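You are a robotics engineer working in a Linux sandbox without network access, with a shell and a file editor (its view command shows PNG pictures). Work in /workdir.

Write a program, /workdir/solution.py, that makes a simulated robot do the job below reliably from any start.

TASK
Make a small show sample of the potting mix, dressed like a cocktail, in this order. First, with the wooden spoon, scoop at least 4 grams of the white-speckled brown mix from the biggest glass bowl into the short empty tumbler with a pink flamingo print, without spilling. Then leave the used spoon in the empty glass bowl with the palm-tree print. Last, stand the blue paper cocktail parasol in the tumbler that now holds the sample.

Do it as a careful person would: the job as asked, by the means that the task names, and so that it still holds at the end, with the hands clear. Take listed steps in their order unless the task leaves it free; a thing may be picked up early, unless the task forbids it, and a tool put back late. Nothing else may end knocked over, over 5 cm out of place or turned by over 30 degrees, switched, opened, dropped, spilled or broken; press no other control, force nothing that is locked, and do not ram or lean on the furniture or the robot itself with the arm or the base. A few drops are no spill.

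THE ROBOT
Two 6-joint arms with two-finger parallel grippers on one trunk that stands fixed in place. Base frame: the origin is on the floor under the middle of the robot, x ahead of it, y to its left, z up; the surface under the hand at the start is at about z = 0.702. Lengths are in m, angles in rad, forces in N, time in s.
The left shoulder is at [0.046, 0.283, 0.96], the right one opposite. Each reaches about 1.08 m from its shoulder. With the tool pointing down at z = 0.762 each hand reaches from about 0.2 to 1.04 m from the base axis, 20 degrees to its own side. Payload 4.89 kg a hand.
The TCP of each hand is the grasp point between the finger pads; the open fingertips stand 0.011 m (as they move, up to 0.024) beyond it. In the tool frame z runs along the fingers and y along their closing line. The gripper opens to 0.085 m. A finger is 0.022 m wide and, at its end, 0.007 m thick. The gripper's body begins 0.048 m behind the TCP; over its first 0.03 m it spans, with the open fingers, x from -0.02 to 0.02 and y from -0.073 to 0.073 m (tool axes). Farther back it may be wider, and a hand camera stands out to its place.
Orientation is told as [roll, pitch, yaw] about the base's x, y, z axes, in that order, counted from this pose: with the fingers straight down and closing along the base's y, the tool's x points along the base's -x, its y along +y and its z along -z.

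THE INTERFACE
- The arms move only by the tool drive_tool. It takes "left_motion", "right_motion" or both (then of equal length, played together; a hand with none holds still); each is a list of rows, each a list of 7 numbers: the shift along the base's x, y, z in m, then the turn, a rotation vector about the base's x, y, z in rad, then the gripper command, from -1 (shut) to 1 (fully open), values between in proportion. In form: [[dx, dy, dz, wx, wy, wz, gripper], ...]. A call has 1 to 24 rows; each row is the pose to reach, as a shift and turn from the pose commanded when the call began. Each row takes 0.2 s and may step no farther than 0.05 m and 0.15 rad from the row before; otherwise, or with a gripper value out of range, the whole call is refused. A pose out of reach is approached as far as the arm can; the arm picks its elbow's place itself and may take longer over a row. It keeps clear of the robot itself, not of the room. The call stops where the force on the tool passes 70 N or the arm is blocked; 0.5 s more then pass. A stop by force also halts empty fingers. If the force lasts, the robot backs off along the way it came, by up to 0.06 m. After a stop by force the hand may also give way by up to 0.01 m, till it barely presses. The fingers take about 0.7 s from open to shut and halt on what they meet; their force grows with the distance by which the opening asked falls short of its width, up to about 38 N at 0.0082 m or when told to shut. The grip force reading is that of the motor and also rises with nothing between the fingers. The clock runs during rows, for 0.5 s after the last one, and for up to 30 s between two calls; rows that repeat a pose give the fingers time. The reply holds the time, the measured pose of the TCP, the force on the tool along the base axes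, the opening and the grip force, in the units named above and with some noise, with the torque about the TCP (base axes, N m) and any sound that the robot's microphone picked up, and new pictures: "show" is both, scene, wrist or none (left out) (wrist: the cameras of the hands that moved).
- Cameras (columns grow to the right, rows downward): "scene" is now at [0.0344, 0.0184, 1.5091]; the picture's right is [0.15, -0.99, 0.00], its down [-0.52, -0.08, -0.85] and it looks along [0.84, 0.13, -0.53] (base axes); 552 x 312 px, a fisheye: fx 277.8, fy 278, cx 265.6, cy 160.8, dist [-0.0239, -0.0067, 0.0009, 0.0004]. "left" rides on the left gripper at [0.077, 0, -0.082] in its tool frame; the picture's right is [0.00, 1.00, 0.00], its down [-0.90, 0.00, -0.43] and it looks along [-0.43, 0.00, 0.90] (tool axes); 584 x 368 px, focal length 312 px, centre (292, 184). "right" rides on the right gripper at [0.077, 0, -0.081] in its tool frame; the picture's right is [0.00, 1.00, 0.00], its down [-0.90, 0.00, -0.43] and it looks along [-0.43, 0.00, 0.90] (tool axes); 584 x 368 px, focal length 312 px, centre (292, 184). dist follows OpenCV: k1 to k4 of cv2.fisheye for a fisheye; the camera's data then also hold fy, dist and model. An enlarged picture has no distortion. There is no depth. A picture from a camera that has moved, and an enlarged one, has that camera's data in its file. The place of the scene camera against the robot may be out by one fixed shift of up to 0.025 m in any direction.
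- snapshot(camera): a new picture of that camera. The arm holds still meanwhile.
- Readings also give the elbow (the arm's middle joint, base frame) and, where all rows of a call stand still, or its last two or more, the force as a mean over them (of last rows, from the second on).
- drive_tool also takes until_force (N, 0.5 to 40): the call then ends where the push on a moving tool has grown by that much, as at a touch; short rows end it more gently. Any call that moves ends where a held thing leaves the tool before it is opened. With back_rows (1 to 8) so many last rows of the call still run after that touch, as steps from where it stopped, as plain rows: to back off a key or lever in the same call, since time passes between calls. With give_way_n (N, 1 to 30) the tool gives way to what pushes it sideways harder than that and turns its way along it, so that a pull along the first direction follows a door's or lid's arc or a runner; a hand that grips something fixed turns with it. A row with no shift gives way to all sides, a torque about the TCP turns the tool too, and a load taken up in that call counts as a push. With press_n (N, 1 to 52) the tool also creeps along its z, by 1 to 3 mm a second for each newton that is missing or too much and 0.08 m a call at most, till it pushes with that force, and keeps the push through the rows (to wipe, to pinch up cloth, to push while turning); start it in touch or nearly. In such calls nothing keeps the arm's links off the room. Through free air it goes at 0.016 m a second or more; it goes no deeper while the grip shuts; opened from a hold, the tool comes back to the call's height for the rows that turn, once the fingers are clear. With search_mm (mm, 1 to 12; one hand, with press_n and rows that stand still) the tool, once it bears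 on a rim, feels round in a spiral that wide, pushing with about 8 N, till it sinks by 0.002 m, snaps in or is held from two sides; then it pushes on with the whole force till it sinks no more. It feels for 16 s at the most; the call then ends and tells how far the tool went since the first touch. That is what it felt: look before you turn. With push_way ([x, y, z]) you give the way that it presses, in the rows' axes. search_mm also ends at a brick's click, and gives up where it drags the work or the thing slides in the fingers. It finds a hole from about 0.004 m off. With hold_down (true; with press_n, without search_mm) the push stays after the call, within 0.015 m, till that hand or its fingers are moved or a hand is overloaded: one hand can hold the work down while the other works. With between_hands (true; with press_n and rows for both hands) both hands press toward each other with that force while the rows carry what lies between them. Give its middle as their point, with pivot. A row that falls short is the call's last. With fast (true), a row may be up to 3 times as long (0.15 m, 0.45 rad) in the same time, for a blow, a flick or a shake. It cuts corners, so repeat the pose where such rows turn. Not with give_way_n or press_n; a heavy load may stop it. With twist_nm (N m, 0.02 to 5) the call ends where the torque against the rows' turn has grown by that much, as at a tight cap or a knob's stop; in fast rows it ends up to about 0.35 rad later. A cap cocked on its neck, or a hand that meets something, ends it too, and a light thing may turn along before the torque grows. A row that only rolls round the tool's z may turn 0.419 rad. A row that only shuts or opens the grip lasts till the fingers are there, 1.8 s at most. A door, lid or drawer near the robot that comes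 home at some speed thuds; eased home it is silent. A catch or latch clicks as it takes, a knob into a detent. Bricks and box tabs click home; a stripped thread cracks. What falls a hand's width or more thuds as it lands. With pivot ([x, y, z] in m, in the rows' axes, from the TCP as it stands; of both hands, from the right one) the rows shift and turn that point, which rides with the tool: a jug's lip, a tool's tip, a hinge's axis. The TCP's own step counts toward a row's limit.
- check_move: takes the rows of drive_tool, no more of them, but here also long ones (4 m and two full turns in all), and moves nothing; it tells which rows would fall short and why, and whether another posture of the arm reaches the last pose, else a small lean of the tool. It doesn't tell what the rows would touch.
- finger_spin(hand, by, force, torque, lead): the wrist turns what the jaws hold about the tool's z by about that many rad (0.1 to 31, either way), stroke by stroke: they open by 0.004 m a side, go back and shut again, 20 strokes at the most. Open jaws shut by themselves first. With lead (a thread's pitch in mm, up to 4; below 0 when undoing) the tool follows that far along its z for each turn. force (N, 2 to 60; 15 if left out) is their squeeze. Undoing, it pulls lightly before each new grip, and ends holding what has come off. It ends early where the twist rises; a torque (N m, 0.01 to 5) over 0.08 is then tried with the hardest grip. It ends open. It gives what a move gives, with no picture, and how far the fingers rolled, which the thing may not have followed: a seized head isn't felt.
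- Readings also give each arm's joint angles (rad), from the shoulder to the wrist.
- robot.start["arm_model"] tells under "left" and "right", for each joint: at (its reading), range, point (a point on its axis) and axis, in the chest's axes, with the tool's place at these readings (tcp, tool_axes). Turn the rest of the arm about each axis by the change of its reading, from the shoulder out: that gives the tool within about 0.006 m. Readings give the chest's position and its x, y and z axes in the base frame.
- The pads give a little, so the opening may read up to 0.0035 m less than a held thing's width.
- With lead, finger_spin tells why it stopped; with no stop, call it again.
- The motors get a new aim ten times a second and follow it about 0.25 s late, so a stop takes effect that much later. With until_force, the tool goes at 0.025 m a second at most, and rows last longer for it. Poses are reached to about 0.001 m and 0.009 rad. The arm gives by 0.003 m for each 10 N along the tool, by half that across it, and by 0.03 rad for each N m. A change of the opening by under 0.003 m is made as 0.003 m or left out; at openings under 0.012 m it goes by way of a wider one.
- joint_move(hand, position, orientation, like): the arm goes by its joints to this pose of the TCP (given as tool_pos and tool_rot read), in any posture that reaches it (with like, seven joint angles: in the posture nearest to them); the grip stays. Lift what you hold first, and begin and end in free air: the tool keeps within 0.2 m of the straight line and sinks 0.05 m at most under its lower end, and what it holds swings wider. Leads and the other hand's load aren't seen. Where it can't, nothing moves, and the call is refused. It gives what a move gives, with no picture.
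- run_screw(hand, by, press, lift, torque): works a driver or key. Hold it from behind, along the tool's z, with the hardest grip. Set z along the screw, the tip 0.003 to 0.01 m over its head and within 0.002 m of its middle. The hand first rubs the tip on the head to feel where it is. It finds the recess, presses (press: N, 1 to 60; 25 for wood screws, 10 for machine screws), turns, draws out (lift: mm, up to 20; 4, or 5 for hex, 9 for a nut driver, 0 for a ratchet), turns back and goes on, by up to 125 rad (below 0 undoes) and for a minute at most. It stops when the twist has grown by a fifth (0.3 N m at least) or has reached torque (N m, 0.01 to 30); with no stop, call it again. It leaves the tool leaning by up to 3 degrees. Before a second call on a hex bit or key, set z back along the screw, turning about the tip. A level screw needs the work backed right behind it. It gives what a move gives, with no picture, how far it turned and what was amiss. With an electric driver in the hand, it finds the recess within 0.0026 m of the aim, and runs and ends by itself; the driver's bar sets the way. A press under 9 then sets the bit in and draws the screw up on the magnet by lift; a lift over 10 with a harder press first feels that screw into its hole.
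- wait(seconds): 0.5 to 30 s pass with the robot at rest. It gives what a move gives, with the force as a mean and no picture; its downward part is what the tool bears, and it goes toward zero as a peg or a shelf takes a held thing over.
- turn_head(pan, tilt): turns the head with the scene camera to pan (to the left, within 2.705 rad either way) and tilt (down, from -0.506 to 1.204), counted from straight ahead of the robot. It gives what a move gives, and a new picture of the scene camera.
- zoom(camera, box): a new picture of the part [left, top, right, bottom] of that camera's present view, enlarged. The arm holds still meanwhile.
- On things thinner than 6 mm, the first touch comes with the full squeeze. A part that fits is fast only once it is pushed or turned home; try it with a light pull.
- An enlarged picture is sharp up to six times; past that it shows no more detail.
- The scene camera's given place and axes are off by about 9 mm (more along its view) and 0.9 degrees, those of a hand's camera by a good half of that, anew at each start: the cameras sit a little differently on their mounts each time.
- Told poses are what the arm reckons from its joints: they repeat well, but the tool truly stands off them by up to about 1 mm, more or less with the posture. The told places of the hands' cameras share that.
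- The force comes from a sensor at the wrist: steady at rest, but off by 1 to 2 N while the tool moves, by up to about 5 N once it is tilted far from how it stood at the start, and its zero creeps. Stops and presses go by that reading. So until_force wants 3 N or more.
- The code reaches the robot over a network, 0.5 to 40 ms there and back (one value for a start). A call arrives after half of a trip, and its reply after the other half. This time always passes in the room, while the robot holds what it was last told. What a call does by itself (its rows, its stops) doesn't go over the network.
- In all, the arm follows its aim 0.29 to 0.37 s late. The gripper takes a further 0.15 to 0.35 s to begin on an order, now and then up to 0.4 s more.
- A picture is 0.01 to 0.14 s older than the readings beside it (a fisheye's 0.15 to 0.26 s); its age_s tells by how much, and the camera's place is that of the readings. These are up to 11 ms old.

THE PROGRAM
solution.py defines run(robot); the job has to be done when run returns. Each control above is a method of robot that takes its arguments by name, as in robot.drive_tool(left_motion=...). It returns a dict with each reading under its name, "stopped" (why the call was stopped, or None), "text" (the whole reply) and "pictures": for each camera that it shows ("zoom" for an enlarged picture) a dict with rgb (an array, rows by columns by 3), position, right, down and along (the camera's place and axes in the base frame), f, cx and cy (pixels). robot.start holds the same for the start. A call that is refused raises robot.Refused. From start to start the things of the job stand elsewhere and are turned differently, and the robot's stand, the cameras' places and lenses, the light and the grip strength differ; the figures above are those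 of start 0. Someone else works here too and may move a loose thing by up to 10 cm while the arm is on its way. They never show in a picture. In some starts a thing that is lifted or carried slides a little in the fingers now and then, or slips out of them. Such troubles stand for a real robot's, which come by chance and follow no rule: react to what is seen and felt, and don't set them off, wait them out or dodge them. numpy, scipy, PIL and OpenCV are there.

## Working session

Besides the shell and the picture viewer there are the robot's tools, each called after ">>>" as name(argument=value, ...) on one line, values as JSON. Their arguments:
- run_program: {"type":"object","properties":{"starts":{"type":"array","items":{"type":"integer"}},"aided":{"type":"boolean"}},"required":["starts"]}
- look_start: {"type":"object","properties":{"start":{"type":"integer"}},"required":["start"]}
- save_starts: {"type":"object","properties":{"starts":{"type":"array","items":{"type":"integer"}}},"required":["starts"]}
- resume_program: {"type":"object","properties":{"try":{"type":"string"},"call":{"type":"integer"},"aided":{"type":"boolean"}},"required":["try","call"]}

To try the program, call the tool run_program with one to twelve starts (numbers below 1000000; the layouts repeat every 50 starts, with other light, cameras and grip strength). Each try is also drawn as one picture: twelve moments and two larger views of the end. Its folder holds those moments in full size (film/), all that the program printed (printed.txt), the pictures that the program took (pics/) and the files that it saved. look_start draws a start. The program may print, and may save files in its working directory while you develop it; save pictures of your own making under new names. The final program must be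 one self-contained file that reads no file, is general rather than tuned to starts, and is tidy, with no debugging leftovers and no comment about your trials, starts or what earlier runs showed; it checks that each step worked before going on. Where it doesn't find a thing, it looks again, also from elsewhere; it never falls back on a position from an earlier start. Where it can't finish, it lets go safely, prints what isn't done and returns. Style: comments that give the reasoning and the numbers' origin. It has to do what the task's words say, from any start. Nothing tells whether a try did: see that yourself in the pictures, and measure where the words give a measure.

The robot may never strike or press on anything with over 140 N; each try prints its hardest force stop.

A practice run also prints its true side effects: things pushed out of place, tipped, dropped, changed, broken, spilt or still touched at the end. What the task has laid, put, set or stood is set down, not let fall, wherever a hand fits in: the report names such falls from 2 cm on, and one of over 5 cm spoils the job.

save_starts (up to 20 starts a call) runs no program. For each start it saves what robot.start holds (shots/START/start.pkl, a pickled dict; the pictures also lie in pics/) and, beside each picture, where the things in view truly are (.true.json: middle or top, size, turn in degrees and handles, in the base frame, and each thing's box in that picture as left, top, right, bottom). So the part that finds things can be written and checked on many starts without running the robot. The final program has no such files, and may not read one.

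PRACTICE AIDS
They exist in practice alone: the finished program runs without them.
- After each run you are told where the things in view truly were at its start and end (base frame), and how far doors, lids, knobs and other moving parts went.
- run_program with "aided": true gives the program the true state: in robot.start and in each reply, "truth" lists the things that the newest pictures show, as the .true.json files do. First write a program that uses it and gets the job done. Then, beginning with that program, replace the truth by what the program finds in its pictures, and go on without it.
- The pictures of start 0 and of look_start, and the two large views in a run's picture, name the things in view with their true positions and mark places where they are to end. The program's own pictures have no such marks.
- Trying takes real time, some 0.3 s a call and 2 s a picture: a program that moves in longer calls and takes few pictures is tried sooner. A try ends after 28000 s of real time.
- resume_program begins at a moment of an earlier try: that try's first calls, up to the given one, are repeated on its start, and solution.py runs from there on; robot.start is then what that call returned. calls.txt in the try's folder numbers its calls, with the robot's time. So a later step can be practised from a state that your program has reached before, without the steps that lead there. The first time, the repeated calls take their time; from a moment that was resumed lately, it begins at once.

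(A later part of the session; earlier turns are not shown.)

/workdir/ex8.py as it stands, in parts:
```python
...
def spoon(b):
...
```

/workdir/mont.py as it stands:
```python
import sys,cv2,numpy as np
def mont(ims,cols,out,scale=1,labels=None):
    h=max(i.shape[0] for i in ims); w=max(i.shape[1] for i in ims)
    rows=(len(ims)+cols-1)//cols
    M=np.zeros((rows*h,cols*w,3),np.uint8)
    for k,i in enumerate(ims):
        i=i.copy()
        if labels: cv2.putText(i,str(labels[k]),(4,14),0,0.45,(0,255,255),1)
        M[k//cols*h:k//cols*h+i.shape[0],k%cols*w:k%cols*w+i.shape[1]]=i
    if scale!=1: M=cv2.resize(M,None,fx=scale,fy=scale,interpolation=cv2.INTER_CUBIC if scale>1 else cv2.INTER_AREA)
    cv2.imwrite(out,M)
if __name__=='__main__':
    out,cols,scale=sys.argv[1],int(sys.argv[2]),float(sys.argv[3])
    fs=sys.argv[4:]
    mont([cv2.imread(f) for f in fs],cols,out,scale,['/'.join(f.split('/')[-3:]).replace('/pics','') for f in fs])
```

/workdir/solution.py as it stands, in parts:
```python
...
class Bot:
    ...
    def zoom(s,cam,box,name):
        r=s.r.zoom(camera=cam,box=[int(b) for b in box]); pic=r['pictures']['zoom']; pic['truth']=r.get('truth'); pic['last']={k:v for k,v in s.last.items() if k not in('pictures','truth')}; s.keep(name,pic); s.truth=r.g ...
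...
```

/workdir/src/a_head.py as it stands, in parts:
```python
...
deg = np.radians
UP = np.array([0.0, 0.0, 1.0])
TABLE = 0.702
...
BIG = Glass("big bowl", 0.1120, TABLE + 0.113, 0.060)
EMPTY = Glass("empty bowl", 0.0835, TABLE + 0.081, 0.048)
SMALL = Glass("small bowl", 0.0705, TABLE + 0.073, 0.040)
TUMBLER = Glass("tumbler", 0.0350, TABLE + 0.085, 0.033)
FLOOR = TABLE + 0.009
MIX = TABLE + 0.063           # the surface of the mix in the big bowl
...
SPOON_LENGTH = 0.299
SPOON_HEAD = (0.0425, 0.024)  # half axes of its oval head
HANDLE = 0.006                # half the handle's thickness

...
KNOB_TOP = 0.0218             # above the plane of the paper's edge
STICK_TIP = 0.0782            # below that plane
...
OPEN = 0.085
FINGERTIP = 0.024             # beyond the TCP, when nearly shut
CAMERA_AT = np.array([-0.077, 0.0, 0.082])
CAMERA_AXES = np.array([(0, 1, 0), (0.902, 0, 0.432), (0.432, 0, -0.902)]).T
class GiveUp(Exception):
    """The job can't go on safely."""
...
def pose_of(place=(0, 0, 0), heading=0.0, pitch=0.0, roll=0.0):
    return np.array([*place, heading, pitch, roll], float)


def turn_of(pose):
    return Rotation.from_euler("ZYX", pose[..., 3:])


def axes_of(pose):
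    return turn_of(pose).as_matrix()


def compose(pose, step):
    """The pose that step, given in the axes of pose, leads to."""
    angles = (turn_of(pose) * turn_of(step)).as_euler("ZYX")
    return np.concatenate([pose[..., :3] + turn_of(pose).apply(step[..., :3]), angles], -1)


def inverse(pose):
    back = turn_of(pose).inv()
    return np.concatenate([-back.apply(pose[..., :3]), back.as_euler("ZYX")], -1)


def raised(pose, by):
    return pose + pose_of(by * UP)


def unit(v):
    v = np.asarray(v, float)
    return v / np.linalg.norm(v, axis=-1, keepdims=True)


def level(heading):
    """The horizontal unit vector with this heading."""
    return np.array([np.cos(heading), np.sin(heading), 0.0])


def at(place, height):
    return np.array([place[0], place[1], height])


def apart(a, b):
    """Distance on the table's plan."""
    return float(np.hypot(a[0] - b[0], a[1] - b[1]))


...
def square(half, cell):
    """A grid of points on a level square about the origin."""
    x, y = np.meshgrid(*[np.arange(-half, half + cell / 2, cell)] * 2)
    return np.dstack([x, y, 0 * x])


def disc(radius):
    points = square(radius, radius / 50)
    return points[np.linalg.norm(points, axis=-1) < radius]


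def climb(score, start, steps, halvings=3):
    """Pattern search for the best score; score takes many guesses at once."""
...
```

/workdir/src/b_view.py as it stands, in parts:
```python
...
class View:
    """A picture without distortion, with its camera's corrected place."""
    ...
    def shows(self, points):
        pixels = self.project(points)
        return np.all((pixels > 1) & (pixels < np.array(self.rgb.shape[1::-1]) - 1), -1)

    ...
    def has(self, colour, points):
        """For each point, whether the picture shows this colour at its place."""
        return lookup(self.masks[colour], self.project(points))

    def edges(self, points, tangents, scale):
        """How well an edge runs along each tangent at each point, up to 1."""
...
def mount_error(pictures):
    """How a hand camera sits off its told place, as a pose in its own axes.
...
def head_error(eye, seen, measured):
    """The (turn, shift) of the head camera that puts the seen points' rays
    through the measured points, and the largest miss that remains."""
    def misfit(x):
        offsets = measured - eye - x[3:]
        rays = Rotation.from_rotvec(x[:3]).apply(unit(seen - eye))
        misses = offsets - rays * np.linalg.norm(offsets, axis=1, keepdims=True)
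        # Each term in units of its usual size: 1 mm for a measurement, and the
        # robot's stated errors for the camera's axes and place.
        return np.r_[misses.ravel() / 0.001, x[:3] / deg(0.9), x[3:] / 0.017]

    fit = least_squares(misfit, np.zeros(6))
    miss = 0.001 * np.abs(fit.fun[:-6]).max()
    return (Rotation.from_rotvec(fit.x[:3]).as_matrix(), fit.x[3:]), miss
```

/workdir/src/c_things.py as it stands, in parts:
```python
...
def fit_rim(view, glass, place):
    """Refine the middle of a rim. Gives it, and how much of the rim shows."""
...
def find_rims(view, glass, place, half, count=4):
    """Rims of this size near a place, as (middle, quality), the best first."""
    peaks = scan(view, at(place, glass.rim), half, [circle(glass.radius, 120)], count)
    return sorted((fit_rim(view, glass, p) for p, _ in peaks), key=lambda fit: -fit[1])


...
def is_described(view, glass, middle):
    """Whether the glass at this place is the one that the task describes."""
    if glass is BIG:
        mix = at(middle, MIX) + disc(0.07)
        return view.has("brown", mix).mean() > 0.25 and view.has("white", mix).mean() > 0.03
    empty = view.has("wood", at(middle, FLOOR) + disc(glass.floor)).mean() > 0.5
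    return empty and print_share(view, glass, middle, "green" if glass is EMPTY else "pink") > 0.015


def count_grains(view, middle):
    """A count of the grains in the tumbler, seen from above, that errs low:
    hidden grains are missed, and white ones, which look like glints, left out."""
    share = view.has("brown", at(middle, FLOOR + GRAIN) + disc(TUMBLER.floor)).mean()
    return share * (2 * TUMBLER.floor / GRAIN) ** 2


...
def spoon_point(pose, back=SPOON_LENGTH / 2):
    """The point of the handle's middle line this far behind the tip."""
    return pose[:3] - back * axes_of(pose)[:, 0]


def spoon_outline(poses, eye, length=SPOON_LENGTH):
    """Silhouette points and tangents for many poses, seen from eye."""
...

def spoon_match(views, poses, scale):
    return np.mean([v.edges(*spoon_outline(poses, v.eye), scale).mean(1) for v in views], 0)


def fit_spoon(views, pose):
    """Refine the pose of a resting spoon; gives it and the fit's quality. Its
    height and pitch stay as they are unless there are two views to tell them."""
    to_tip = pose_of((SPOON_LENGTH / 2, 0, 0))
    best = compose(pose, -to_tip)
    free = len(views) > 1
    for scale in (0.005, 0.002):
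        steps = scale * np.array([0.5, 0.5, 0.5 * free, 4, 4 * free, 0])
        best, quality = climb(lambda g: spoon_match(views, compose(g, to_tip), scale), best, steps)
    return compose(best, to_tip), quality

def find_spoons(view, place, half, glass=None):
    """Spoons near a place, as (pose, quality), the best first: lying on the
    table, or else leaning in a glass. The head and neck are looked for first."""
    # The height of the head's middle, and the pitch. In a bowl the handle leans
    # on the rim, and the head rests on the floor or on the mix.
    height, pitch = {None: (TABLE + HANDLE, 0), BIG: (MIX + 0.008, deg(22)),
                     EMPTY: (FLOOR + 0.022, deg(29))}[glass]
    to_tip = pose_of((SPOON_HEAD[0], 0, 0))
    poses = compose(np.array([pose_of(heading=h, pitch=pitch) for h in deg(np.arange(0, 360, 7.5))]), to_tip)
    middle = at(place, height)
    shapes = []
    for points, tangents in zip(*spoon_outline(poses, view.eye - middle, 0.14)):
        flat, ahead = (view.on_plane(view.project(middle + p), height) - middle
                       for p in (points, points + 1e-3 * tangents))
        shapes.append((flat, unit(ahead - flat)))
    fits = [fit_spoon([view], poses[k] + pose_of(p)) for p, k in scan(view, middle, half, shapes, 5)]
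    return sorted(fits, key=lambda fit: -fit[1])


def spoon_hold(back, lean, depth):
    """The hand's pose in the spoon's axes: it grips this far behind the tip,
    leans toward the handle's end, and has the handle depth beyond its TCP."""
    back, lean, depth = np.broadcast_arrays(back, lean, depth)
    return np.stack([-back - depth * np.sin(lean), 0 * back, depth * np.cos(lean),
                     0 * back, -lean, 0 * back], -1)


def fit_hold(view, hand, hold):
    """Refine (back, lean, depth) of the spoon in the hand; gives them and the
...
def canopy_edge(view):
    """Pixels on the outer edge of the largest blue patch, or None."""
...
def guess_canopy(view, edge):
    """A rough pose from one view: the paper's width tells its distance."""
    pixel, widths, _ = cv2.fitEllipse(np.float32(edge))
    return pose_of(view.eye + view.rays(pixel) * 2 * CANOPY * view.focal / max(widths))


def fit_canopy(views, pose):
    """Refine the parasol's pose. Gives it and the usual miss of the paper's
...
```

```bash
cd /workdir && python3 - <<'E'
s=open('/workdir/src/c_things.py').read()
s=s.replace('''def spoon_match(views, poses, scale):
    return np.mean([v.edges(*spoon_outline(poses, v.eye), scale).mean(1) for v in views], 0)


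def fit_spoon(views, pose):
    """Refine the pose of a resting spoon; gives it and the fit's quality. Its
    height and pitch stay as they are unless there are two views to tell them."""
    to_tip = pose_of((SPOON_LENGTH / 2, 0, 0))
    best = compose(pose, -to_tip)
    free = len(views) > 1
    for scale in (0.005, 0.002):
        steps = scale * np.array([0.5, 0.5, 0.5 * free, 4, 4 * free, 0])
        best, quality = climb(lambda g: spoon_match(views, compose(g, to_tip), scale), best, steps)
''','''def spoon_match(views, poses, scale, length=SPOON_LENGTH):
    return np.mean([v.edges(*spoon_outline(poses, v.eye, length), scale).mean(1) for v in views], 0)


def fit_spoon(views, pose, length=SPOON_LENGTH):
    """Refine the pose of a resting spoon; gives it and the fit's quality. Its
    height and pitch stay as they are unless there are two views to tell them."""
    to_tip = pose_of((length / 2, 0, 0))
    best = compose(pose, -to_tip)
    free = len(views) > 1
    for scale in (0.005, 0.002):
        steps = scale * np.array([0.5, 0.5, 0.5 * free, 4, 4 * free, 0])
        best, quality = climb(lambda g: spoon_match(views, compose(g, to_tip), scale, length), best, steps)
''')
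s=s.replace("view.eye - middle, 0.14)","view.eye - middle, NECK)")
s=s.replace("disc(glass.floor)).mean() > 0.5","disc(glass.floor)).mean() > 0.25")
open('/workdir/src/c_things.py','w').write(s)
s=open('/workdir/src/a_head.py').read()
s=s.replace("HANDLE = 0.006 ","NECK = 0.13                   # from the tip, enough to take in head and neck\nHANDLE = 0.006 ")
open('/workdir/src/a_head.py','w').write(s)
s=open('/workdir/src/b_view.py').read()
s=s.replace('''through the measured points, and the largest miss that remains."""''','''through the measured points, and whether that explains them all."""''')
s=s.replace('''    miss = 0.001 * np.abs(fit.fun[:-6]).max()
    return (Rotation.from_rotvec(fit.x[:3]).as_matrix(), fit.x[3:]), miss
''','''    return (Rotation.from_rotvec(fit.x[:3]).as_matrix(), fit.x[3:]), np.abs(fit.fun).max() < 3.5
''')
open('/workdir/src/b_view.py','w').write(s)
E
cat > src/d_robot.py <<'E'
# ---------------------------------------------------------------- the robot

def gripper_shell():
    """Points on the gripper and on its camera's underside, in the hand's axes,
    with the fingers open just enough for the spoon's handle."""
    heights = np.arange(0, 0.101, 0.005)
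    bends = (0, 0.030, 0.046, 0.086, 0.100)  # above the fingertips
    across = np.interp(heights, bends, (0.021, 0.023, 0.047, 0.067, 0.067))
    along = np.interp(heights, bends, (0.011, 0.011, 0.015, 0.020, 0.020))
    layers = [square(1, 0.2) * (x, y, 0) + (z - FINGERTIP) * UP for x, y, z in zip(along, across, heights)]
    layers.append(square(0.02, 0.004) + CAMERA_AT - 0.012 * UP)
    return np.reshape(layers, (-1, 3))


GRIPPER = gripper_shell()


def gripper_at(hand):
    return hand[:3] + turn_of(hand).apply(GRIPPER)


def clearance(points, glassware):
    """The least distance of the points from any (glass, middle); below zero,
    they meet it. Nothing gets under a bowl's flare from above, so its outside
    counts as upright, while its inside narrows by 0.3 of the depth."""
    gaps = []
    for glass, middle in glassware:
        out = np.linalg.norm(points[:, :2] - middle[:2], axis=1) - glass.radius
        above = points[:, 2] - glass.rim
        beside = np.maximum(out, 0.3 * np.minimum(above, 0) - out) - 0.002
        gaps.append(np.where((beside > 0) & (above > 0), np.hypot(beside, above), np.maximum(beside, above)))
    return np.min(gaps)


def enlarged(robot, camera, lens, offset, reach):
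    """An enlarged picture of the square at offset from the lens's centre."""
    size = np.array(lens["rgb"].shape[1::-1])
    reach = min(reach, size.min() / 2)
    middle = np.clip(offset + (lens["cx"], lens["cy"]), reach, size - reach)
    box = [int(edge) for edge in (*(middle - reach), *(middle + reach))]
    return robot.zoom(camera=camera, box=box)["pictures"]["zoom"]


class Head:
    """The scene camera. It takes in the whole table without turning, so one
    correction holds for all its pictures."""

    def __init__(self, robot):
        self.robot = robot
        self.lens = robot.turn_head(pan=0.0, tilt=0.85)["pictures"]["scene"]
        self.error = (np.eye(3), np.zeros(3))

    def picture(self, point, half):
        sight = point - self.lens["position"]
        x, y, z = (sight @ self.lens[k] for k in ("right", "down", "along"))
        # In a fisheye, the distance from the centre goes with the angle.
        offset = self.lens["f"] * np.arctan2(np.hypot(x, y), z) * unit([x, y + 1e-9])
        return enlarged(self.robot, "scene", self.lens, offset, self.lens["f"] * half / np.linalg.norm(sight))

    def look(self, point, half):
        return View(self.picture(point, half), *self.error)

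    def match(self, places):
        """Correct the camera by rims whose places are known. The rims fit better
        as the correction improves, so it is repeated. Gives whether all agree."""
        pictures = [self.picture(place, glass.radius + 0.08) for glass, place in places.items()]
        eye = np.array(self.lens["position"])
        for _ in range(3):
            turn, shift = self.error
            seen = np.array([find_rims(View(picture, turn, shift), glass, place, 0.06)[0][0]
                             for picture, (glass, place) in zip(pictures, places.items())])
            self.error, agreed = head_error(eye, (seen - eye - shift) @ turn + eye, np.array([*places.values()]))
        return agreed


class Arm:
    """One arm with its gripper and camera. Moves are given as poses of the hand,
    or, with hold (the hand's pose in a thing's axes), as poses of that thing."""

    def __init__(self, robot, side):
        self.robot, self.side = robot, side
        self.lens = robot.start["pictures"][side]
        self.mount = pose_of()
        # Beside the work and out of the head camera's way.
        self.rest = pose_of((0.40, 0.45 if side == "left" else -0.45, 1.12))
        self.width = OPEN
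        self.taken_at = None  # the hand's pose when it took what it holds
        self.note(robot.start)

    def note(self, reply):
        self.pose = np.r_[reply[self.side + "_tool_pos"], reply[self.side + "_tool_rot"][::-1]]
        self.gap = reply[self.side + "_opening"]

    def rows(self, poses):
        turns = (turn_of(poses) * turn_of(self.pose).inv()).as_rotvec()
        grip = np.full((len(poses), 1), 2 * self.width / OPEN - 1)
        return {self.side + "_motion": np.hstack([poses[:, :3] - self.pose[:3], turns, grip]).tolist()}

    def drive(self, poses, **options):
        """One call. Gives False if it ended at a touch that was asked for."""
        reply = self.robot.drive_tool(**self.rows(poses), **options)
        self.note(reply)
        stopped = reply["stopped"] or ""
        # Shut on nothing, the opening reads under 0.001; on the knob, 0.003.
        if self.taken_at is not None and ("left the tool" in stopped or self.gap < 0.0015):
            self.taken_at = None
            raise Slipped
        if "as much as was asked" in stopped:
            return False
        if stopped or np.linalg.norm(self.pose[:3] - poses[-1, :3]) > 0.015:
            raise GiveUp(f"the {self.side} arm stopped short ({stopped or 'out of reach'})")
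        return True

    def curve(self, waypoints, hold):
        """The hand's smooth way through waypoints, as a function on 0 to 1."""
        knots = np.array([compose(self.pose, inverse(hold)), *waypoints])
        # The wrist can't turn through the heading that points back at its shoulder.
        ahead = -0.3 * np.sign(self.rest[1])
        knots[:, 3] = (knots[:, 3] - ahead + np.pi) % (2 * np.pi) + ahead - np.pi
        marks = np.cumsum(np.r_[0, 0.3 + np.maximum(row_sizes(knots), row_sizes(compose(knots, hold)))])
        way = PchipInterpolator(marks / marks[-1], knots)
        return lambda shares: compose(way(shares), hold)

    def reaches(self, *waypoints, hold=pose_of()):
        poses = self.curve(waypoints, hold)(np.linspace(0, 1, 25)[1:])
        return "every row is in reach" in self.robot.check_move(**self.rows(poses))["text"]

    def move(self, *waypoints, hold=pose_of(), pace=0.9, touch=None):
        """Move at no more than pace times the top speed. Each call starts and ends
        gently. With touch, stop at so many N, and give False if that happened."""
        way = self.curve(waypoints, hold)
        for count in itertools.count(2):
            calls = -(-count // 24)
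            eased = (1 - np.cos(np.linspace(0, np.pi, -(-count // calls) + 1)[1:])) / 2
            poses = way((np.arange(calls)[:, None] + eased).ravel() / calls)
            if row_sizes(np.vstack([self.pose, poses])).max() <= pace:
                break
        options = {"until_force": touch} if touch else {}
        return all(self.drive(part, **options) for part in np.split(poses, calls))

    def travel(self, target, hold=pose_of(), height=0.97, pace=0.9):
        """Up, across and down. The height clears the plant beside the bowls."""
        start = compose(self.pose, inverse(hold))
        over = [raised(p, height - p[2]) for p in (start, target) if p[2] < height - 0.01]
        self.move(*(over if apart(start, target) > 0.03 else []), target, hold=hold, pace=pace)

    def grip(self, width):
        """Open or shut the fingers where the hand stands; shut, they take hold."""
        self.width, self.taken_at = width, None
        self.drive(np.tile(self.pose, (4, 1)))
        if width == 0 and self.gap > 0.0015:
            self.taken_at = self.pose

    def park(self):
        if apart(self.pose, self.rest) > 0.01:
            self.travel(self.rest)

    def look(self, point=None, half=None):
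        """The camera's whole view, or an enlarged one around a point."""
        axes = axes_of(self.pose) @ CAMERA_AXES
        if point is None:
            picture = self.robot.snapshot(camera=self.side)["pictures"][self.side]
        else:
            local = (point - self.pose[:3] - axes_of(self.pose) @ CAMERA_AT) @ axes
            scale = self.lens["f"] / local[2]
            picture = enlarged(self.robot, self.side, self.lens, scale * local[:2], scale * half)
        return View(picture, axes @ axes_of(self.mount) @ axes.T, axes @ self.mount[:3])

    def face(self, point, slant=None, distance=None):
        """Bring the camera to look at a point, slanted toward the robot's side.
        Far things take more slant, for reach. Left to itself, it stands at a
        height that keeps the fingers over the plant."""
        slant = np.clip(point[0] - 0.35, 0.05, 0.7) if slant is None else slant
        distance = (1.08 - point[2]) / np.cos(slant) if distance is None else distance
        # The camera looks 0.45 rad off the fingers; 0.4 keeps the point clear of them.
        camera = compose(pose_of(point, pitch=-slant), pose_of(distance * UP, pitch=0.4))
        self.travel(compose(camera, pose_of(-CAMERA_AT)))

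    def calibrate(self):
        """Picture the open fingers against three parts of the table."""
        pictures = []
        for y, pitch in ((0.30, 0.6), (0.38, 0.8), (0.45, 0.5)):
            self.move(pose_of((0.36, y * np.sign(self.rest[1]), 1.08), pitch=pitch))
            pictures.append(self.robot.snapshot(camera=self.side)["pictures"][self.side])
        self.mount = mount_error(pictures)
        self.park()


def row_sizes(poses):
    """The steps between poses, as shares of a row's limits (0.05 m, 0.15 rad)."""
    return np.maximum(np.linalg.norm(np.diff(poses[:, :3], axis=0), axis=1) / 0.05,
                      (turn_of(poses[1:]) * turn_of(poses[:-1]).inv()).magnitude() / 0.15)


E
cat > src/e_job.py <<'E'
# ---------------------------------------------------------------- the job

# A fit's quality is the share of the outline that shows. Clutter and wood grain
# reach about 0.25; things in plain view give 0.45 and more.
LIKELY, SURE = 0.25, 0.36

# A grain weighs a third of a gram or more, so 12 make the 4 g; the rest is margin.
ENOUGH = 15

# The working hold (back, lean, depth) has the handle right across the pads and
# just clear of the hand camera. The fingers then fit inside the big bowl.
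WORKING_HOLDS = [(back, deg(36), 0.008) for back in (0.145, 0.14, 0.135)]

# Ways of the spoon's tip, as (ahead of the glass's middle, height, pitch in
# degrees, and perhaps roll).
# The scoop dives in steeply, pushes on with the handle just over the rim, and
# levels out as it rises. Rocking it then sheds what would fall off on the way.
OVER_MIX = (0.03, MIX + 0.07, 25)
SCOOP = [(-0.003, MIX + 0.030, 40), (-0.003, MIX + 0.010, 40), (0.024, MIX - 0.022, 38),
         (0.048, MIX - 0.029, 31), (0.066, MIX - 0.020, 24), (0.072, MIX + 0.005, 16),
         (0.062, MIX + 0.035, 7), (0.050, MIX + 0.065, 0)]
SHED = [(0.05, MIX + 0.065, 3, 15), (0.05, MIX + 0.065, 3, -15), (0.05, MIX + 0.065, 0), (0.03, MIX + 0.10, -3)]
# The pour starts with the load over the opening, and dips the tip in as it
# tilts, so nothing can roll off outside. The grains cling up to about 60 degrees.
OVER_TUMBLER = [(r, TUMBLER.rim + z, p) for r, z, p in ((-0.02, 0.07, -3), (0.026, 0.03, 1))]
POUR = [(r, TUMBLER.rim + z, p) for r, z, p in (
    (0.027, 0.019, 6), (0.024, 0.0, 20), (0.018, -0.010, 30), (0.014, -0.018, 40), (0.010, -0.024, 50),
    (0.006, -0.028, 60), (0.001, -0.030, 70), (-0.004, -0.032, 82))]
OUT_OF_TUMBLER = [(r, TUMBLER.rim + z, p) for r, z, p in ((-0.006, 0.02, 80), (0.02, 0.07, 20))]
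# In a bowl it is let go with the head and the handle a few mm over their rests.
RESTS = {BIG: (0.055, MIX - 0.003, 20), EMPTY: (0.047, FLOOR + 0.008, 30)}


def tip_way(middle, heading, way):
    """Spoon poses along a way, in the upright plane through a glass's middle."""
    return [pose_of(at(middle, z) + ahead * level(heading), heading, *deg(angles)) for ahead, z, *angles in way]


def tries(count, trouble):
    """Count off attempts, and give up when none is left."""
    yield from range(count)
    raise GiveUp(trouble)


class Job:
    def __init__(self, robot):
        self.left, self.right = Arm(robot, "left"), Arm(robot, "right")
        self.head = Head(robot)
        self.places = {}   # the middle of each glass's rim, as last seen
        self.spoon = None  # its pose when it last rested
        self.hold = None   # (back, lean, depth) of the spoon in the right hand

    # ------------------------------------------------------------ finding

    def overviews(self):
        """Views of the table with their middles: from the head, and for as long
        as the caller goes on asking, from the hands."""
        for spots in ([(0.45, -0.05), (0.80, -0.02)], [(0.55, -0.35), (0.55, 0.30)]):
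            self.left.park()
            self.right.park()
            yield from [(self.head.look(at(spot, 0.75), 0.3), spot) for spot in spots]
        for spot in itertools.product((0.35, 0.6, 0.85), (-0.3, -0.05, 0.2)):
            arm = self.left if spot[1] > 0 else self.right
            arm.face(at(spot, 0.75), slant=0.6, distance=0.5)
            view = arm.look()
            arm.park()
            yield view, spot

    def find_glassware(self):
        """Pick the three glasses out, and measure each from close by."""
        places = {}
        for view, spot in self.overviews():
            for glass in (TUMBLER, EMPTY, BIG):
                for place, quality in [] if glass in places else find_rims(view, glass, spot, 0.3):
                    if quality > LIKELY and is_described(view, glass, place):
                        self.right.face(place)
                        place, quality = find_rims(self.right.look(), glass, place, 0.12)[0]
                        if quality > SURE:
                            places[glass] = place
                            break
            if len(places) == 3:
                return places
        raise GiveUp("not found: " + ", ".join(g.name for g in (TUMBLER, EMPTY, BIG) if g not in places))

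    def survey(self):
        self.left.calibrate()
        self.right.calibrate()
        # The cameras only disagree if something was moved between their looks.
        for _ in tries(3, "the cameras don't agree on where the glassware is"):
            self.places = self.find_glassware()
            self.right.park()
            if self.head.match(self.places):
                return

    def track(self, glass, view):
        """Update a glass's place. Gives how far it has moved; None if unseen."""
        old = self.places[glass]
        new, quality = fit_rim(view, glass, old)
        if quality > LIKELY and apart(new, old) < 0.004:
            return 0.0
        new, quality = find_rims(view, glass, old, 0.12)[0]
        if quality < SURE:
            return None
        self.places[glass] = new
        return apart(new, old)

    def glass_stands(self, glass, arm, view=None):
        """Whether a glass is seen where it was, by the head or else by a hand."""
        moved = self.track(glass, view or self.head.look(self.places[glass], glass.radius + 0.13))
        if moved is None:
            moved = self.track(glass, arm.look())
        return moved is not None and moved < 0.004

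    def in_bowl(self, pose, glass):
        """Whether a spoon at this pose has its head down in the glass."""
        head = spoon_point(pose, SPOON_HEAD[0])
        return apart(head, self.places[glass]) < glass.radius - 0.02 and head[2] < glass.rim

    def spoon_guesses(self):
        """Rough poses of the spoon: where it was left, then wherever it shows."""
        if self.spoon is not None:
            yield self.spoon
        for view, spot in self.overviews():
            fits = find_spoons(view, spot, 0.3)[:2]
            for glass in (BIG, EMPTY):
                if view.shows(self.places[glass]):
                    fits += find_spoons(view, self.places[glass], glass.radius, glass)[:1]
            yield from (pose for pose, quality in sorted(fits, key=lambda fit: -fit[1]) if quality > LIKELY)

    def find_spoon(self):
        """Measure the resting spoon from two sides. Gives those views."""
        for guess in self.spoon_guesses():
            middle = spoon_point(guess)
            self.right.face(middle)
            views = [self.right.look()]
            glass = next((g for g in (BIG, EMPTY) if self.in_bowl(guess, g)), None)
            fits = [fit_spoon(views, guess), *find_spoons(views[0], guess, 0.15, glass)]
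            pose, quality = max(fits, key=lambda fit: fit[1])
            if quality < LIKELY:
                continue
            # A step across the handle shows how high each part of it is.
            across = level(pose[3] + np.pi / 2)
            self.right.move(self.right.pose - pose_of(0.1 * across * np.sign(across @ (1, 1, 0))))
            views.append(self.right.look())
            self.spoon, quality = fit_spoon(views, pose)
            if quality > SURE:
                return views
        raise GiveUp("the spoon is nowhere to be seen")

    # ------------------------------------------------------------ the spoon

    def close_in(self, arm, stages, all_still, **options):
        """Go through stages with a look at each. If something has been moved
        meanwhile, back out to the first of them and give False."""
        for count, stage in enumerate(stages):
            if count:
                arm.move(stage, **options)
            else:
                arm.travel(stage, **options)
            if not all_still():
                if count:
                    arm.move(*stages[count - 1::-1], **options)
                return False
        return True

    def spoon_lies_still(self):
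        """Whether the resting spoon and the glassware by it are where they were."""
        view = self.head.look(spoon_point(self.spoon), 0.28)
        moves = [self.track(glass, view) for glass, place in self.places.items()
                 if apart(place, self.right.pose) < glass.radius + 0.2]

        def head_in_place(view):
            pose, quality = fit_spoon([view], self.spoon, NECK)
            return quality > LIKELY and apart(spoon_point(pose, 0.05), spoon_point(self.spoon, 0.05)) < 0.008

        return not any(moves) and (head_in_place(view) or head_in_place(self.right.look()))

    def carrying_holds(self, views):
        """Holds on the resting spoon that leave the gripper room, the best first.
        Upright fingers hold a lying handle along their whole edge, and behind
        0.21 they stay outside a bowl that the spoon is laid in."""
        glassware = [*self.places.items()]
        glassware += [(SMALL, p) for p, q in find_rims(views[0], SMALL, spoon_point(self.spoon), 0.25) if q > SURE]
        rated = []
        for back, lean in itertools.product(np.arange(0.12, 0.281, 0.01), deg([0, 10, 20, 30])):
            hold = np.array([back, lean, 0.010])
            points = gripper_at(compose(self.spoon, spoon_hold(*hold)))
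            hold[2] += max(0, TABLE - points[:, 2].min()) / np.cos(self.spoon[4] - lean)
            points = gripper_at(compose(self.spoon, spoon_hold(*hold)))
            room = clearance(points, glassware)
            # Other things are no taller than the glassware. A place is surely free
            # of them where a camera sees bare wood behind it.
            doubt = np.mean((points[:, 2] < BIG.rim) * (1 - np.max([v.has("wood", points) for v in views], 0)))
            cost = 5 * doubt + 100 * max(0, 0.012 - room) + lean + 2 * abs(back - 0.22) + 0.4 * (back < 0.205)
            if room > 0.002:
                rated.append((cost, hold))
        return [hold for _, hold in sorted(rated, key=lambda pair: pair[0])]

    def working_holds(self):
        """Working holds that the spoon allows as it rests."""
        return [np.array(hold) for hold in WORKING_HOLDS if self.in_bowl(self.spoon, BIG)
                and clearance(gripper_at(compose(self.spoon, spoon_hold(*hold))), self.places.items()) > 0.003]

    def grip_spoon(self, holds):
        """Take the resting spoon in the first hold that is in reach."""
        arm = self.right
        grips = ((hold, compose(self.spoon, spoon_hold(*hold))) for hold in holds)
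        hold, grip = next(((h, g) for h, g in grips if arm.reaches(raised(g, 0.14), g)), (None, None))
        if hold is None:
            return False
        arm.width = 0.028
        if not self.close_in(arm, [raised(grip, up) for up in (0.14, 0.08, 0.03)], self.spoon_lies_still):
            return False
        # Over the table the fingertips feel for it, then rise by what they gain
        # in length as they shut.
        on_table = gripper_at(grip)[:, 2].min() < TABLE + 0.003
        if not arm.move(raised(grip, -0.005 * on_table), touch=4):
            arm.move(raised(arm.pose, 0.002))
        if abs(arm.pose[2] - grip[2]) < 0.007:
            arm.grip(0)
            # The handle is 0.012 thick, and the pads give a little.
            if 0.008 < arm.gap < 0.015:
                self.hold = hold
                return True
            arm.grip(0.028)
        arm.move(raised(grip, 0.14))
        return False

    def glass_and_hold(self, glass):
        """Look at a glass, and at how the spoon sits in the hand. Gives whether
        the glass stands where it did."""
        view = self.head.look((self.places[glass] + self.right.pose[:3]) / 2, 0.22)
        hold, quality = fit_hold(view, self.right.pose, self.hold)
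        if quality > 0.15:
            self.hold = hold
        return self.glass_stands(glass, self.right, view)

    def bring_spoon(self, glass, heading, way, **options):
        """Bring the held spoon to a glass by stages, following it if it is moved."""
        for _ in tries(6, f"the {glass.name} doesn't stay in sight and in place"):
            if self.close_in(self.right, tip_way(self.places[glass], heading, way),
                             lambda: self.glass_and_hold(glass), hold=spoon_hold(*self.hold), **options):
                return

    def bowl_heading(self, glass):
        """Nearly along the right arm, where it reaches farthest."""
        x, y, _ = self.places[glass] - (0.046, -0.283, 0)
        return np.arctan2(y, x) + deg(5)

    def lay_spoon(self, glass):
        """Set the held spoon down with its head in a bowl and its handle on the rim."""
        arm, heading = self.right, self.bowl_heading(glass)
        ahead, height, pitch = RESTS[glass]
        self.bring_spoon(glass, heading, [(ahead - 0.01, glass.rim + 0.07, 5), (ahead, glass.rim, pitch)], pace=0.7)
        # Fingers that would meet the rim keep the handle higher.
        rests = tip_way(self.places[glass], heading, [(ahead, height, pitch + more) for more in range(0, 20, 2)])
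        hold = spoon_hold(*self.hold)
        rest = next((r for r in rests if clearance(gripper_at(compose(r, hold)), self.places.items()) > 0.003), rests[-1])
        arm.move(rest, hold=hold, touch=3)
        self.spoon = compose(arm.pose, inverse(hold))
        arm.grip(0.028)
        arm.move(raised(arm.pose, 0.1))

    def take_spoon_to_work(self):
        """Only fingertips can take a spoon off the table, and in them it would
        pivot. So it is first laid in the big bowl, where its handle stands free."""
        for _ in tries(8, "no hold on the spoon"):
            views = self.find_spoon()
            holds = self.working_holds()
            if holds:
                if self.grip_spoon(holds):
                    return
            elif self.grip_spoon(self.carrying_holds(views)):
                self.lay_spoon(BIG)

    def scoop(self):
        arm, heading = self.right, self.bowl_heading(BIG)
        self.bring_spoon(BIG, heading, [OVER_MIX], pace=0.5)
        hold = spoon_hold(*self.hold)
        arm.move(*tip_way(self.places[BIG], heading, SCOOP), hold=hold, pace=0.3, touch=10)
        arm.move(*tip_way(self.places[BIG], heading, SHED), hold=hold, pace=0.6)

    def pour(self):
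        # Pointing left and a little back, the arm clears its trunk even by a near tumbler.
        arm, heading = self.right, deg(120)
        self.bring_spoon(TUMBLER, heading, OVER_TUMBLER, pace=0.9)
        hold = spoon_hold(*self.hold)
        arm.move(*tip_way(self.places[TUMBLER], heading, POUR), hold=hold, pace=0.35)
        arm.move(*tip_way(self.places[TUMBLER], heading, OUT_OF_TUMBLER), hold=hold, pace=0.7)

    def grains_in_tumbler(self):
        for _ in tries(3, "the tumbler is out of sight"):
            self.left.face(self.places[TUMBLER], slant=0.0)
            if self.glass_stands(TUMBLER, self.left):
                view = self.left.look(self.places[TUMBLER], 0.05)
                self.left.park()
                return count_grains(view, fit_rim(view, TUMBLER, self.places[TUMBLER])[0])

    def fill_tumbler(self):
        for _ in tries(6, "too little mix has reached the tumbler"):
            try:
                self.take_spoon_to_work()
                self.scoop()
                self.pour()
                self.lay_spoon(BIG)
            except Slipped:
                self.spoon = None
            if self.grains_in_tumbler() >= ENOUGH:
                return

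    def leave_spoon(self):
        for _ in tries(8, "the spoon doesn't come to rest in the empty bowl"):
            views = self.find_spoon()
            if self.in_bowl(self.spoon, EMPTY):
                self.right.park()
                return
            try:
                if self.grip_spoon(self.carrying_holds(views)):
                    self.lay_spoon(EMPTY)
            except Slipped:
                self.spoon = None

    # ------------------------------------------------------------ the parasol

    def measure_parasol(self, guess):
        """Its pose from two close views, or None if it isn't there."""
        views = []
        for slant in np.clip(guess[0] - 0.3, 0, 0.6) + np.array([0.35, 0.0]):
            self.left.face(guess[:3], slant, 0.32)
            views.append(self.left.look(guess[:3], 0.12))
            edge = canopy_edge(views[-1])
            if edge is None:
                return None
            guess = guess_canopy(views[-1], edge)
        pose, miss = fit_canopy(views, guess)
        return pose if miss < 0.001 else None

    def find_parasol(self):
        for view, _ in self.overviews():
            edge = canopy_edge(view)
            pose = None if edge is None else self.measure_parasol(guess_canopy(view, edge))
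            if pose is not None:
                return pose
        raise GiveUp("the parasol is nowhere to be seen")

    def take_parasol(self, pose):
        """Pinch the knob and draw the parasol out along its stick."""
        arm = self.left
        arm.width = 0.02

        def still():
            nonlocal pose
            old, (pose, miss) = pose, fit_canopy([arm.look(pose[:3], 0.055)], pose)
            return miss < 0.001 and np.linalg.norm(pose[:3] - old[:3]) < 0.006

        def short_of_grip(by):
            return compose(pose, PARASOL_HOLD + pose_of(by * UP))

        if not self.close_in(arm, [short_of_grip(by) for by in (0.11, 0.06, 0.02)], still):
            return False
        arm.move(short_of_grip(0), touch=3)
        arm.grip(0)
        if not 0.002 < arm.gap < 0.006:
            arm.grip(0.02)
        arm.move(short_of_grip(0.115), pace=0.6)
        return arm.taken_at is not None

    def set_parasol(self):
        arm = self.left
        for _ in tries(6, "the tumbler doesn't stay in sight and in place"):
            stages = [pose_of(at(self.places[TUMBLER], TUMBLER.rim + STICK_TIP + up)) for up in (0.06, 0.012)]
            if self.close_in(arm, stages, lambda: self.glass_stands(TUMBLER, arm), hold=PARASOL_HOLD):
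                break
        arm.move(pose_of(at(self.places[TUMBLER], FLOOR + STICK_TIP + 0.004)), hold=PARASOL_HOLD, touch=3)
        pose = compose(arm.pose, inverse(PARASOL_HOLD))
        arm.grip(0.03)
        arm.move(raised(arm.pose, 0.1))
        return pose

    def stand_parasol(self):
        pose = None
        for _ in tries(8, "the parasol doesn't come to stand in the tumbler"):
            pose = None if pose is None else self.measure_parasol(pose)
            pose = self.find_parasol() if pose is None else pose
            tip = compose(pose, pose_of(-STICK_TIP * UP))
            if apart(tip, self.places[TUMBLER]) < TUMBLER.radius + 0.005 and tip[2] < TUMBLER.rim - 0.03:
                self.left.park()
                return
            try:
                if self.take_parasol(pose):
                    pose = self.set_parasol()
            except Slipped:
                pose = None

    def let_go(self):
        """Put back whatever a hand still holds, and draw the hands clear."""
        for arm in (self.right, self.left):
            if arm.taken_at is not None:
                above = compose(arm.taken_at, pose_of(0.12 * UP))
                arm.travel(above, pace=0.6)
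                arm.move(arm.taken_at, touch=3)
                arm.grip(0.028)
                arm.move(above)
            arm.park()


PARASOL_HOLD = pose_of((KNOB_TOP - 0.0085 + FINGERTIP) * UP)


def run(robot):
    job = Job(robot)
    steps = [("find the glassware", job.survey),
             ("scoop the sample into the tumbler", job.fill_tumbler),
             ("leave the spoon in the empty bowl", job.leave_spoon),
             ("stand the parasol in the tumbler", job.stand_parasol)]
    for count, (_, step) in enumerate(steps):
        try:
            step()
        except (GiveUp, robot.Refused) as trouble:
            print(f"Stopped: {trouble}. Not done:", "; ".join(name for name, _ in steps[count:]))
            job.let_go()
            return
    print("Done.")
E
cat > src/z_dev.py <<'E'


# ================================================================ DEV ONLY
import pickle, sys, time, traceback
np.set_printoptions(suppress=True, linewidth=200, precision=3)
DEV = dict(truth={}, t=0.0, n=0, job=None, pos={})
NAMES = {BIG: 'big palm-print bowl', EMPTY: 'medium palm-print bowl', TUMBLER: 'flamingo tumbler'}
LOG = open('log.txt', 'w')
def log(*a):
    print('%5.1f' % DEV['t'], *a, file=LOG, flush=True)
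def mm(x): return np.round(np.array(x) * 1000).astype(int)
def dg(x): return np.round(np.degrees(x), 1)
def tc(name):
    t = DEV['truth'].get(name); return None if t is None else np.array(t['centre'])
def stack(): return '>'.join(f.name for f in traceback.extract_stack() if f.name in Job.__dict__)
class Spy:
    def __init__(s, robot): s.r = robot; s.start = robot.start; s.Refused = robot.Refused; s.see(robot.start)
    def see(s, rep):
        DEV['t'] = rep.get('time_s', DEV['t'])
        for t in rep.get('truth') or []:
            k = t['name'] + ('2' if t['name'] == 'flamingo tumbler' and t['centre'][0] > 0.8 else '')
            DEV['truth'][k] = t; c = np.array(t['centre']); j = DEV['job']
            held = j and ((k == 'wooden spoon' and j.right.taken_at is not None) or (k == 'paper cocktail parasol' and j.left.taken_at is not None))
            if k in DEV['pos'] and np.linalg.norm(c - DEV['pos'][k]) > 0.004 and not held: log('   * MOVED', k, mm(c - DEV['pos'][k]), 'tilt', t.get('tilt'), stack())
            DEV['pos'][k] = c
    def __getattr__(s, n):
        f = getattr(s.r, n)
        def g(**k):
            rep = f(**k); s.see(rep)
            if rep.get('stopped'): log('   stop:', rep['stopped'][:40], stack())
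            if n == 'check_move' and 'every row' not in rep['text']: log('   check:', rep['text'][:150], stack())
            if n == 'drive_tool':
                for l in rep['text'].split('\n'):
                    if 'reach' in l or 'sound' in l or 'heard' in l: log('   text:', l[:150], stack())
            return rep
        return g
def patch(owner, name, after):
    f = owner[name] if isinstance(owner, dict) else getattr(owner, name)
    def g(*a, **k):
        r = f(*a, **k); after(r, *a, **k); return r
    if isinstance(owner, dict): owner[name] = g
    else: setattr(owner, name, g)
def keep(v, who, *a, **k):
    j = DEV['job']; DEV['n'] += 1; v.n = DEV['n']
    pickle.dump(dict(rgb=np.uint8(v.rgb), axes=v.axes, eye=v.eye, focal=v.focal, centre=v.centre, cam=getattr(who, 'side', 'head'), stack=stack(), truth=dict(DEV['truth']),
                     right=j.right.pose, left=j.left.pose, hold=j.hold, spoon=j.spoon, places={g.name: p for g, p in j.places.items()}, t=DEV['t']), open('v%03d.pkl' % DEV['n'], 'wb'))
def spoon_err(pose):
    t = DEV['truth'].get('wooden spoon')
    if t is None: return ''
    return 'err c', mm((np.array(t['centre']) - pose[:3]) @ axes_of(pose) + [0.1495, 0, -0.002]).tolist(), 'h', mm((np.array(t['handles'][0]) - pose[:3]) @ axes_of(pose) + [0.2095, 0, 0]).tolist()
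def par_err(pose):
    c = tc('paper cocktail parasol')
    return '' if c is None else mm((c - pose[:3]) @ axes_of(pose) + [0, 0, 0.0282])
def gerr(g, p):
    c = tc(NAMES[g]); return '' if c is None else mm((p - c)[:2])
patch(Head, 'look', keep); patch(Arm, 'look', keep)
patch(Arm, 'calibrate', lambda r, s: log('mount', s.side, mm(s.mount[:3]), dg(s.mount[3])))
patch(Head, 'match', lambda r, s, p: log('head', r, mm(s.error[1]), *[(g.name, mm(q)[:2].tolist(), gerr(g, q)) for g, q in p.items()]))
patch(Job, 'track', lambda r, s, g, v: log('  track', v.n, g.name, r if not r else mm(r), 'q %.2f' % fit_rim(v, g, s.places[g])[1], gerr(g, s.places[g])))
patch(Job, 'find_spoon', lambda r, s: log('spoon', r[0].n, mm(s.spoon[:3]), dg(s.spoon[3:5]), 'q %.2f' % spoon_match(r, s.spoon[None], 0.002)[0], *spoon_err(s.spoon)))
patch(Job, 'spoon_lies_still', lambda r, s: log('  still', DEV['n'], r))
patch(Job, 'grip_spoon', lambda r, s, h: log('grip', r, len(h), '' if s.hold is None else (mm(s.hold[0]), dg(s.hold[1]), mm(s.hold[2])), s.right.gap, *(spoon_err(compose(s.right.pose, inverse(spoon_hold(*s.hold)))) if r else '')))
patch(globals(), 'fit_hold', lambda r, v, hand, h: log('  hold', v.n, mm(r[0][0]), dg(r[0][1]), 'q %.2f' % r[1], *spoon_err(compose(hand, inverse(spoon_hold(*r[0]))))))
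patch(globals(), 'fit_canopy', lambda r, vs, p: log('  canopy', vs[-1].n, mm(r[0][:3]), dg(r[0][4:]), 'miss %.1f' % (r[1] * 1000), par_err(r[0])))
patch(Job, 'lay_spoon', lambda r, s, g: log('laid', g.name, dg(s.spoon[4]), *spoon_err(s.spoon)))
patch(Job, 'scoop', lambda r, s: (s.head.look(compose(s.right.pose, inverse(spoon_hold(*s.hold)))[:3], 0.08), log('scooped', DEV['n'])))
patch(Job, 'pour', lambda r, s: log('poured'))
patch(Job, 'grains_in_tumbler', lambda r, s: (log('count', DEV['n'], '%.1f' % r), print('count %.1f' % r)))
patch(Job, 'take_parasol', lambda r, s, p: log('parasol taken', r, s.left.gap, par_err(compose(s.left.pose, inverse(PARASOL_HOLD)))))
patch(Job, 'set_parasol', lambda r, s: log('parasol set', par_err(r)))
_init = Job.__init__
def _job_init(s, robot): _init(s, robot); DEV['job'] = s
Job.__init__ = _job_init
_run = run
def run(robot):
    t0 = time.time()
    try: _run(Spy(robot))
    except Exception: traceback.print_exc(file=LOG); print(traceback.format_exc()[-600:])
    log('end; real %.0f s' % (time.time() - t0))
    robot.turn_head(pan=2.5, tilt=-0.4)
E
cat > mk.sh <<'E'
#!/bin/sh
# ./mk.sh  -> dev build ; ./mk.sh final -> final build
if [ "$1" = final ]; then cat src/[a-y]_*.py > solution.py; else cat src/*_*.py > solution.py; fi
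python3 -c "import ast;ast.parse(open('solution.py').read())" && wc -l solution.py
E
chmod +x mk.sh && ./mk.sh && python3 -c "
from lib import *
print(GRIPPER.shape)
" && (python3 -m pyflakes solution.py 2>/dev/null | head)
```

```text
1187 solution.py
(2662, 3)
```

>>> run_program(starts=[3], aided=true)

```text
start 3: the program ran to its end; ended at 247 s after 148 calls; force stops 0; side effects: none; picture: runs/021_start3/film.png
truly, at the start (base frame, m): wooden spoon middle [0.421, -0.089, 0.71], turned 93.0 degrees; big palm-print bowl middle [0.85, -0.106, 0.758], turned -90.0 degrees; flamingo tumbler middle [0.283, -0.039, 0.745], turned -2.0 degrees; medium palm-print bowl middle [0.625, -0.175, 0.742], turned -85.0 degrees; paper cocktail parasol middle [0.871, 0.119, 0.83], turned -85.0 degrees; small flamingo bowl middle [0.66, 0.195, 0.738], turned -35.0 degrees; palm-print tumbler middle [0.69, 0.335, 0.745], turned 0.0 degrees; plain glass tumbler middle [0.565, 0.325, 0.745], turned -20.0 degrees; flamingo stirrer middle [0.888, 0.129, 0.808], turned -89.0 degrees; potted tradescantia middle [0.859, 0.259, 0.863], turned -90.0 degrees; spotted paper straw middle [0.892, 0.115, 0.825], turned -88.0 degrees; flour scoop middle [0.515, 0.13, 0.723], turned -86.0 degrees; small palm-print bowl middle [0.675, 0.025, 0.738], turned -70.0 degrees; tall flamingo glass middle [0.879, 0.12, 0.782], turned -90.0 degrees; small nursery pot middle [0.545, -0.42, 0.744], turned -90.0 degrees; potted climbing plant middle [0.74, -0.37, 0.815], turned -90.0 degrees
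truly, at the end (base frame, m): wooden spoon middle [0.55, -0.196, 0.789], turned 16.0 degrees; big palm-print bowl middle [0.85, -0.106, 0.758], turned -90.0 degrees; flamingo tumbler middle [0.283, -0.039, 0.745], turned -2.0 degrees; medium palm-print bowl middle [0.625, -0.175, 0.742], turned -85.0 degrees; paper cocktail parasol middle [0.288, -0.039, 0.76], turned -86.0 degrees; small nursery pot middle [0.545, -0.42, 0.744], turned -90.0 degrees; plain glass tumbler middle [0.565, 0.325, 0.745], turned -20.0 degrees
truly, parts that move: left table drawer slides from 0 (shut) to 300 (open) mm: 0 at the start, 0 to 0 on the way, 0 at the end; pull-out reading board slides from 0 (shut) to 150 (open) mm: 150 at the start, 150 to 150 on the way, 150 at the end
count 15.8
Done.
```

```bash
cd /workdir && cat runs/021_start3/log.txt | cut -c1-170
```

```text
  8.9 mount left [ 0 -5  3] 0.4
 15.6 mount right [ 2 -2 12] -0.2
 29.9 head True [ 7 14  4] ('tumbler', [284, -39], array([1, 0])) ('empty bowl', [626, -174], array([1, 1])) ('big bowl', [851, -105], array([1, 1]))
 38.3 spoon 8 [414  63 704] [93.3  0.5] q 0.50 err c [-2, 2, 2] h [-1, 2, 2]
 47.0   track 10 tumbler 0.0 q 0.67 [1 0]
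 47.0   track 10 empty bowl 0.0 q 0.27 [1 1]
 47.0   still 10 True
 48.3   track 11 tumbler 0.0 q 0.68 [1 0]
 48.3   track 11 empty bowl 0.0 q 0.29 [1 1]
 48.3   still 11 True
 49.9   track 12 tumbler 0.0 q 0.68 [1 0]
 49.9   track 12 empty bowl 0.0 q 0.31 [1 1]
 49.9   still 12 True
 52.3    stop: stopped in row 2 (right hand): the force fill_tumbler>take_spoon_to_work>grip_spoon
 55.5 grip True 68 (np.int64(220), np.float64(0.0), np.int64(20)) 0.0126 err c [-2, -1, 0] h [-1, 0, 0]
 66.1   hold 13 218 -1.2 q 0.40 err c [0, -1, -1] h [0, 0, 0]
 66.1   track 13 big bowl 0.0 q 0.36 [1 1]
 67.8   hold 14 215 -1.2 q 0.28 err c [3, 0, -1] h [4, 0, 0]
 67.8   track 14 big bowl 0.0 q 0.39 [1 1]
 74.2 laid big bowl 19.9 err c [4, -1, -2] h [5, 0, -2]
 78.3 spoon 15 [911 -90 758] [16.9 19.6] q 0.46 err c [-3, 0, 1] h [-2, 1, 1]
 80.7   track 17 empty bowl 0.0 q 0.57 [1 1]
 80.7   track 17 big bowl 0.0 q 0.47 [1 1]
 80.7   still 17 True
 82.0   track 18 empty bowl 0.0 q 0.57 [1 1]
 82.0   track 18 big bowl 0.0 q 0.39 [1 1]
 82.0   still 18 True
 83.3   track 19 empty bowl 0.0 q 0.56 [1 1]
 83.3   track 19 big bowl 0.0 q 0.40 [1 1]
 83.3   still 19 True
 87.5 grip True 3 (np.int64(145), np.float64(36.0), np.int64(8)) 0.0107 err c [-3, 0, 1] h [-2, 0, 2]
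 95.7   hold 20 138 36.4 q 0.17 err c [4, -1, 0] h [5, 0, 2]
 95.7   track 20 big bowl 0.0 q 0.35 [1 1]
114.7 scooped 21
122.9   hold 22 146 34.1 q 0.27 err c [-4, 0, 1] h [-4, 1, 4]
122.9   track 22 tumbler 0.0 q 0.67 [1 0]
124.2   hold 23 145 33.6 q 0.26 err c [-3, 0, 1] h [-3, 0, 5]
124.2   track 23 tumbler 0.0 q 0.47 [1 0]
140.3 poured
150.5   hold 24 148 36.8 q 0.31 err c [-6, 0, 1] h [-5, 0, 1]
150.5   track 24 big bowl 0.0 q 0.33 [1 1]
152.2   hold 25 151 36.8 q 0.19 err c [-9, -1, 0] h [-9, 0, 1]
152.2   track 25 big bowl 0.0 q 0.35 [1 1]
157.0    * MOVED wooden spoon [ 5  1 -6] tilt 25 fill_tumbler>lay_spoon
158.5 laid big bowl 20.2 err c [-2, -1, -4] h [-1, -1, 1]
162.8   track 26 tumbler 0.0 q 0.65 [1 0]
167.2 count 27 15.8
171.6 spoon 28 [900 -91 748] [17.4 23.9] q 0.47 err c [-1, 0, 0] h [-2, 1, 2]
173.8   track 30 empty bowl 0.0 q 0.57 [1 1]
173.8   track 30 big bowl 0.0 q 0.46 [1 1]
173.8   still 30 True
175.1   track 31 empty bowl 0.0 q 0.57 [1 1]
175.1   track 31 big bowl 0.0 q 0.41 [1 1]
175.1   still 31 True
176.4   track 32 empty bowl 0.0 q 0.56 [1 1]
176.4   track 32 big bowl 0.0 q 0.36 [1 1]
176.4   still 32 True
180.4 grip True 52 (np.int64(220), np.float64(0.0), np.int64(10)) 0.0118 err c [-1, 0, -1] h [0, 0, 1]
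189.0   hold 33 223 1.0 q 0.42 err c [-4, 0, 1] h [-3, -1, 1]
189.0   track 33 empty bowl 0.0 q 0.47 [1 1]
191.2   hold 34 225 1.1 q 0.24 err c [-6, 0, 1] h [-5, 0, 1]
191.2   track 34 empty bowl 0.0 q 0.45 [1 1]
196.4    * MOVED wooden spoon [ 7  2 -9] tilt 34 leave_spoon>lay_spoon
197.9 laid empty bowl 30.1 err c [5, 0, -4] h [5, -1, 0]
202.0 spoon 35 [ 669 -162  708] [15.9 32.9] q 0.40 err c [2, 0, -1] h [2, 0, 0]
210.5   canopy 40 [858 115 858] [-21.6   2.6] miss 0.6 [ 2  3 -3]
212.3   canopy 41 [857 116 858] [-21.6   2.6] miss 0.3 [ 2  1 -3]
213.5   canopy 42 [856 117 858] [-21.6   2.6] miss 0.3 [ 3  1 -4]
214.6   canopy 43 [856 117 857] [-21.6   2.6] miss 0.3 [ 3  0 -3]
220.2 parasol taken True 0.0033 [ 4  1 -2]
227.9   track 44 tumbler 0.0 q 0.45 [1 0]
229.1   track 45 tumbler 0.0 q 0.35 [1 0]
236.9 parasol set [ 4 -1 -5]
239.7   canopy 47 [285 -40 786] [ -6.6 -12.9] miss 0.4 [0 7 2]
244.1 end; real 224 s
```

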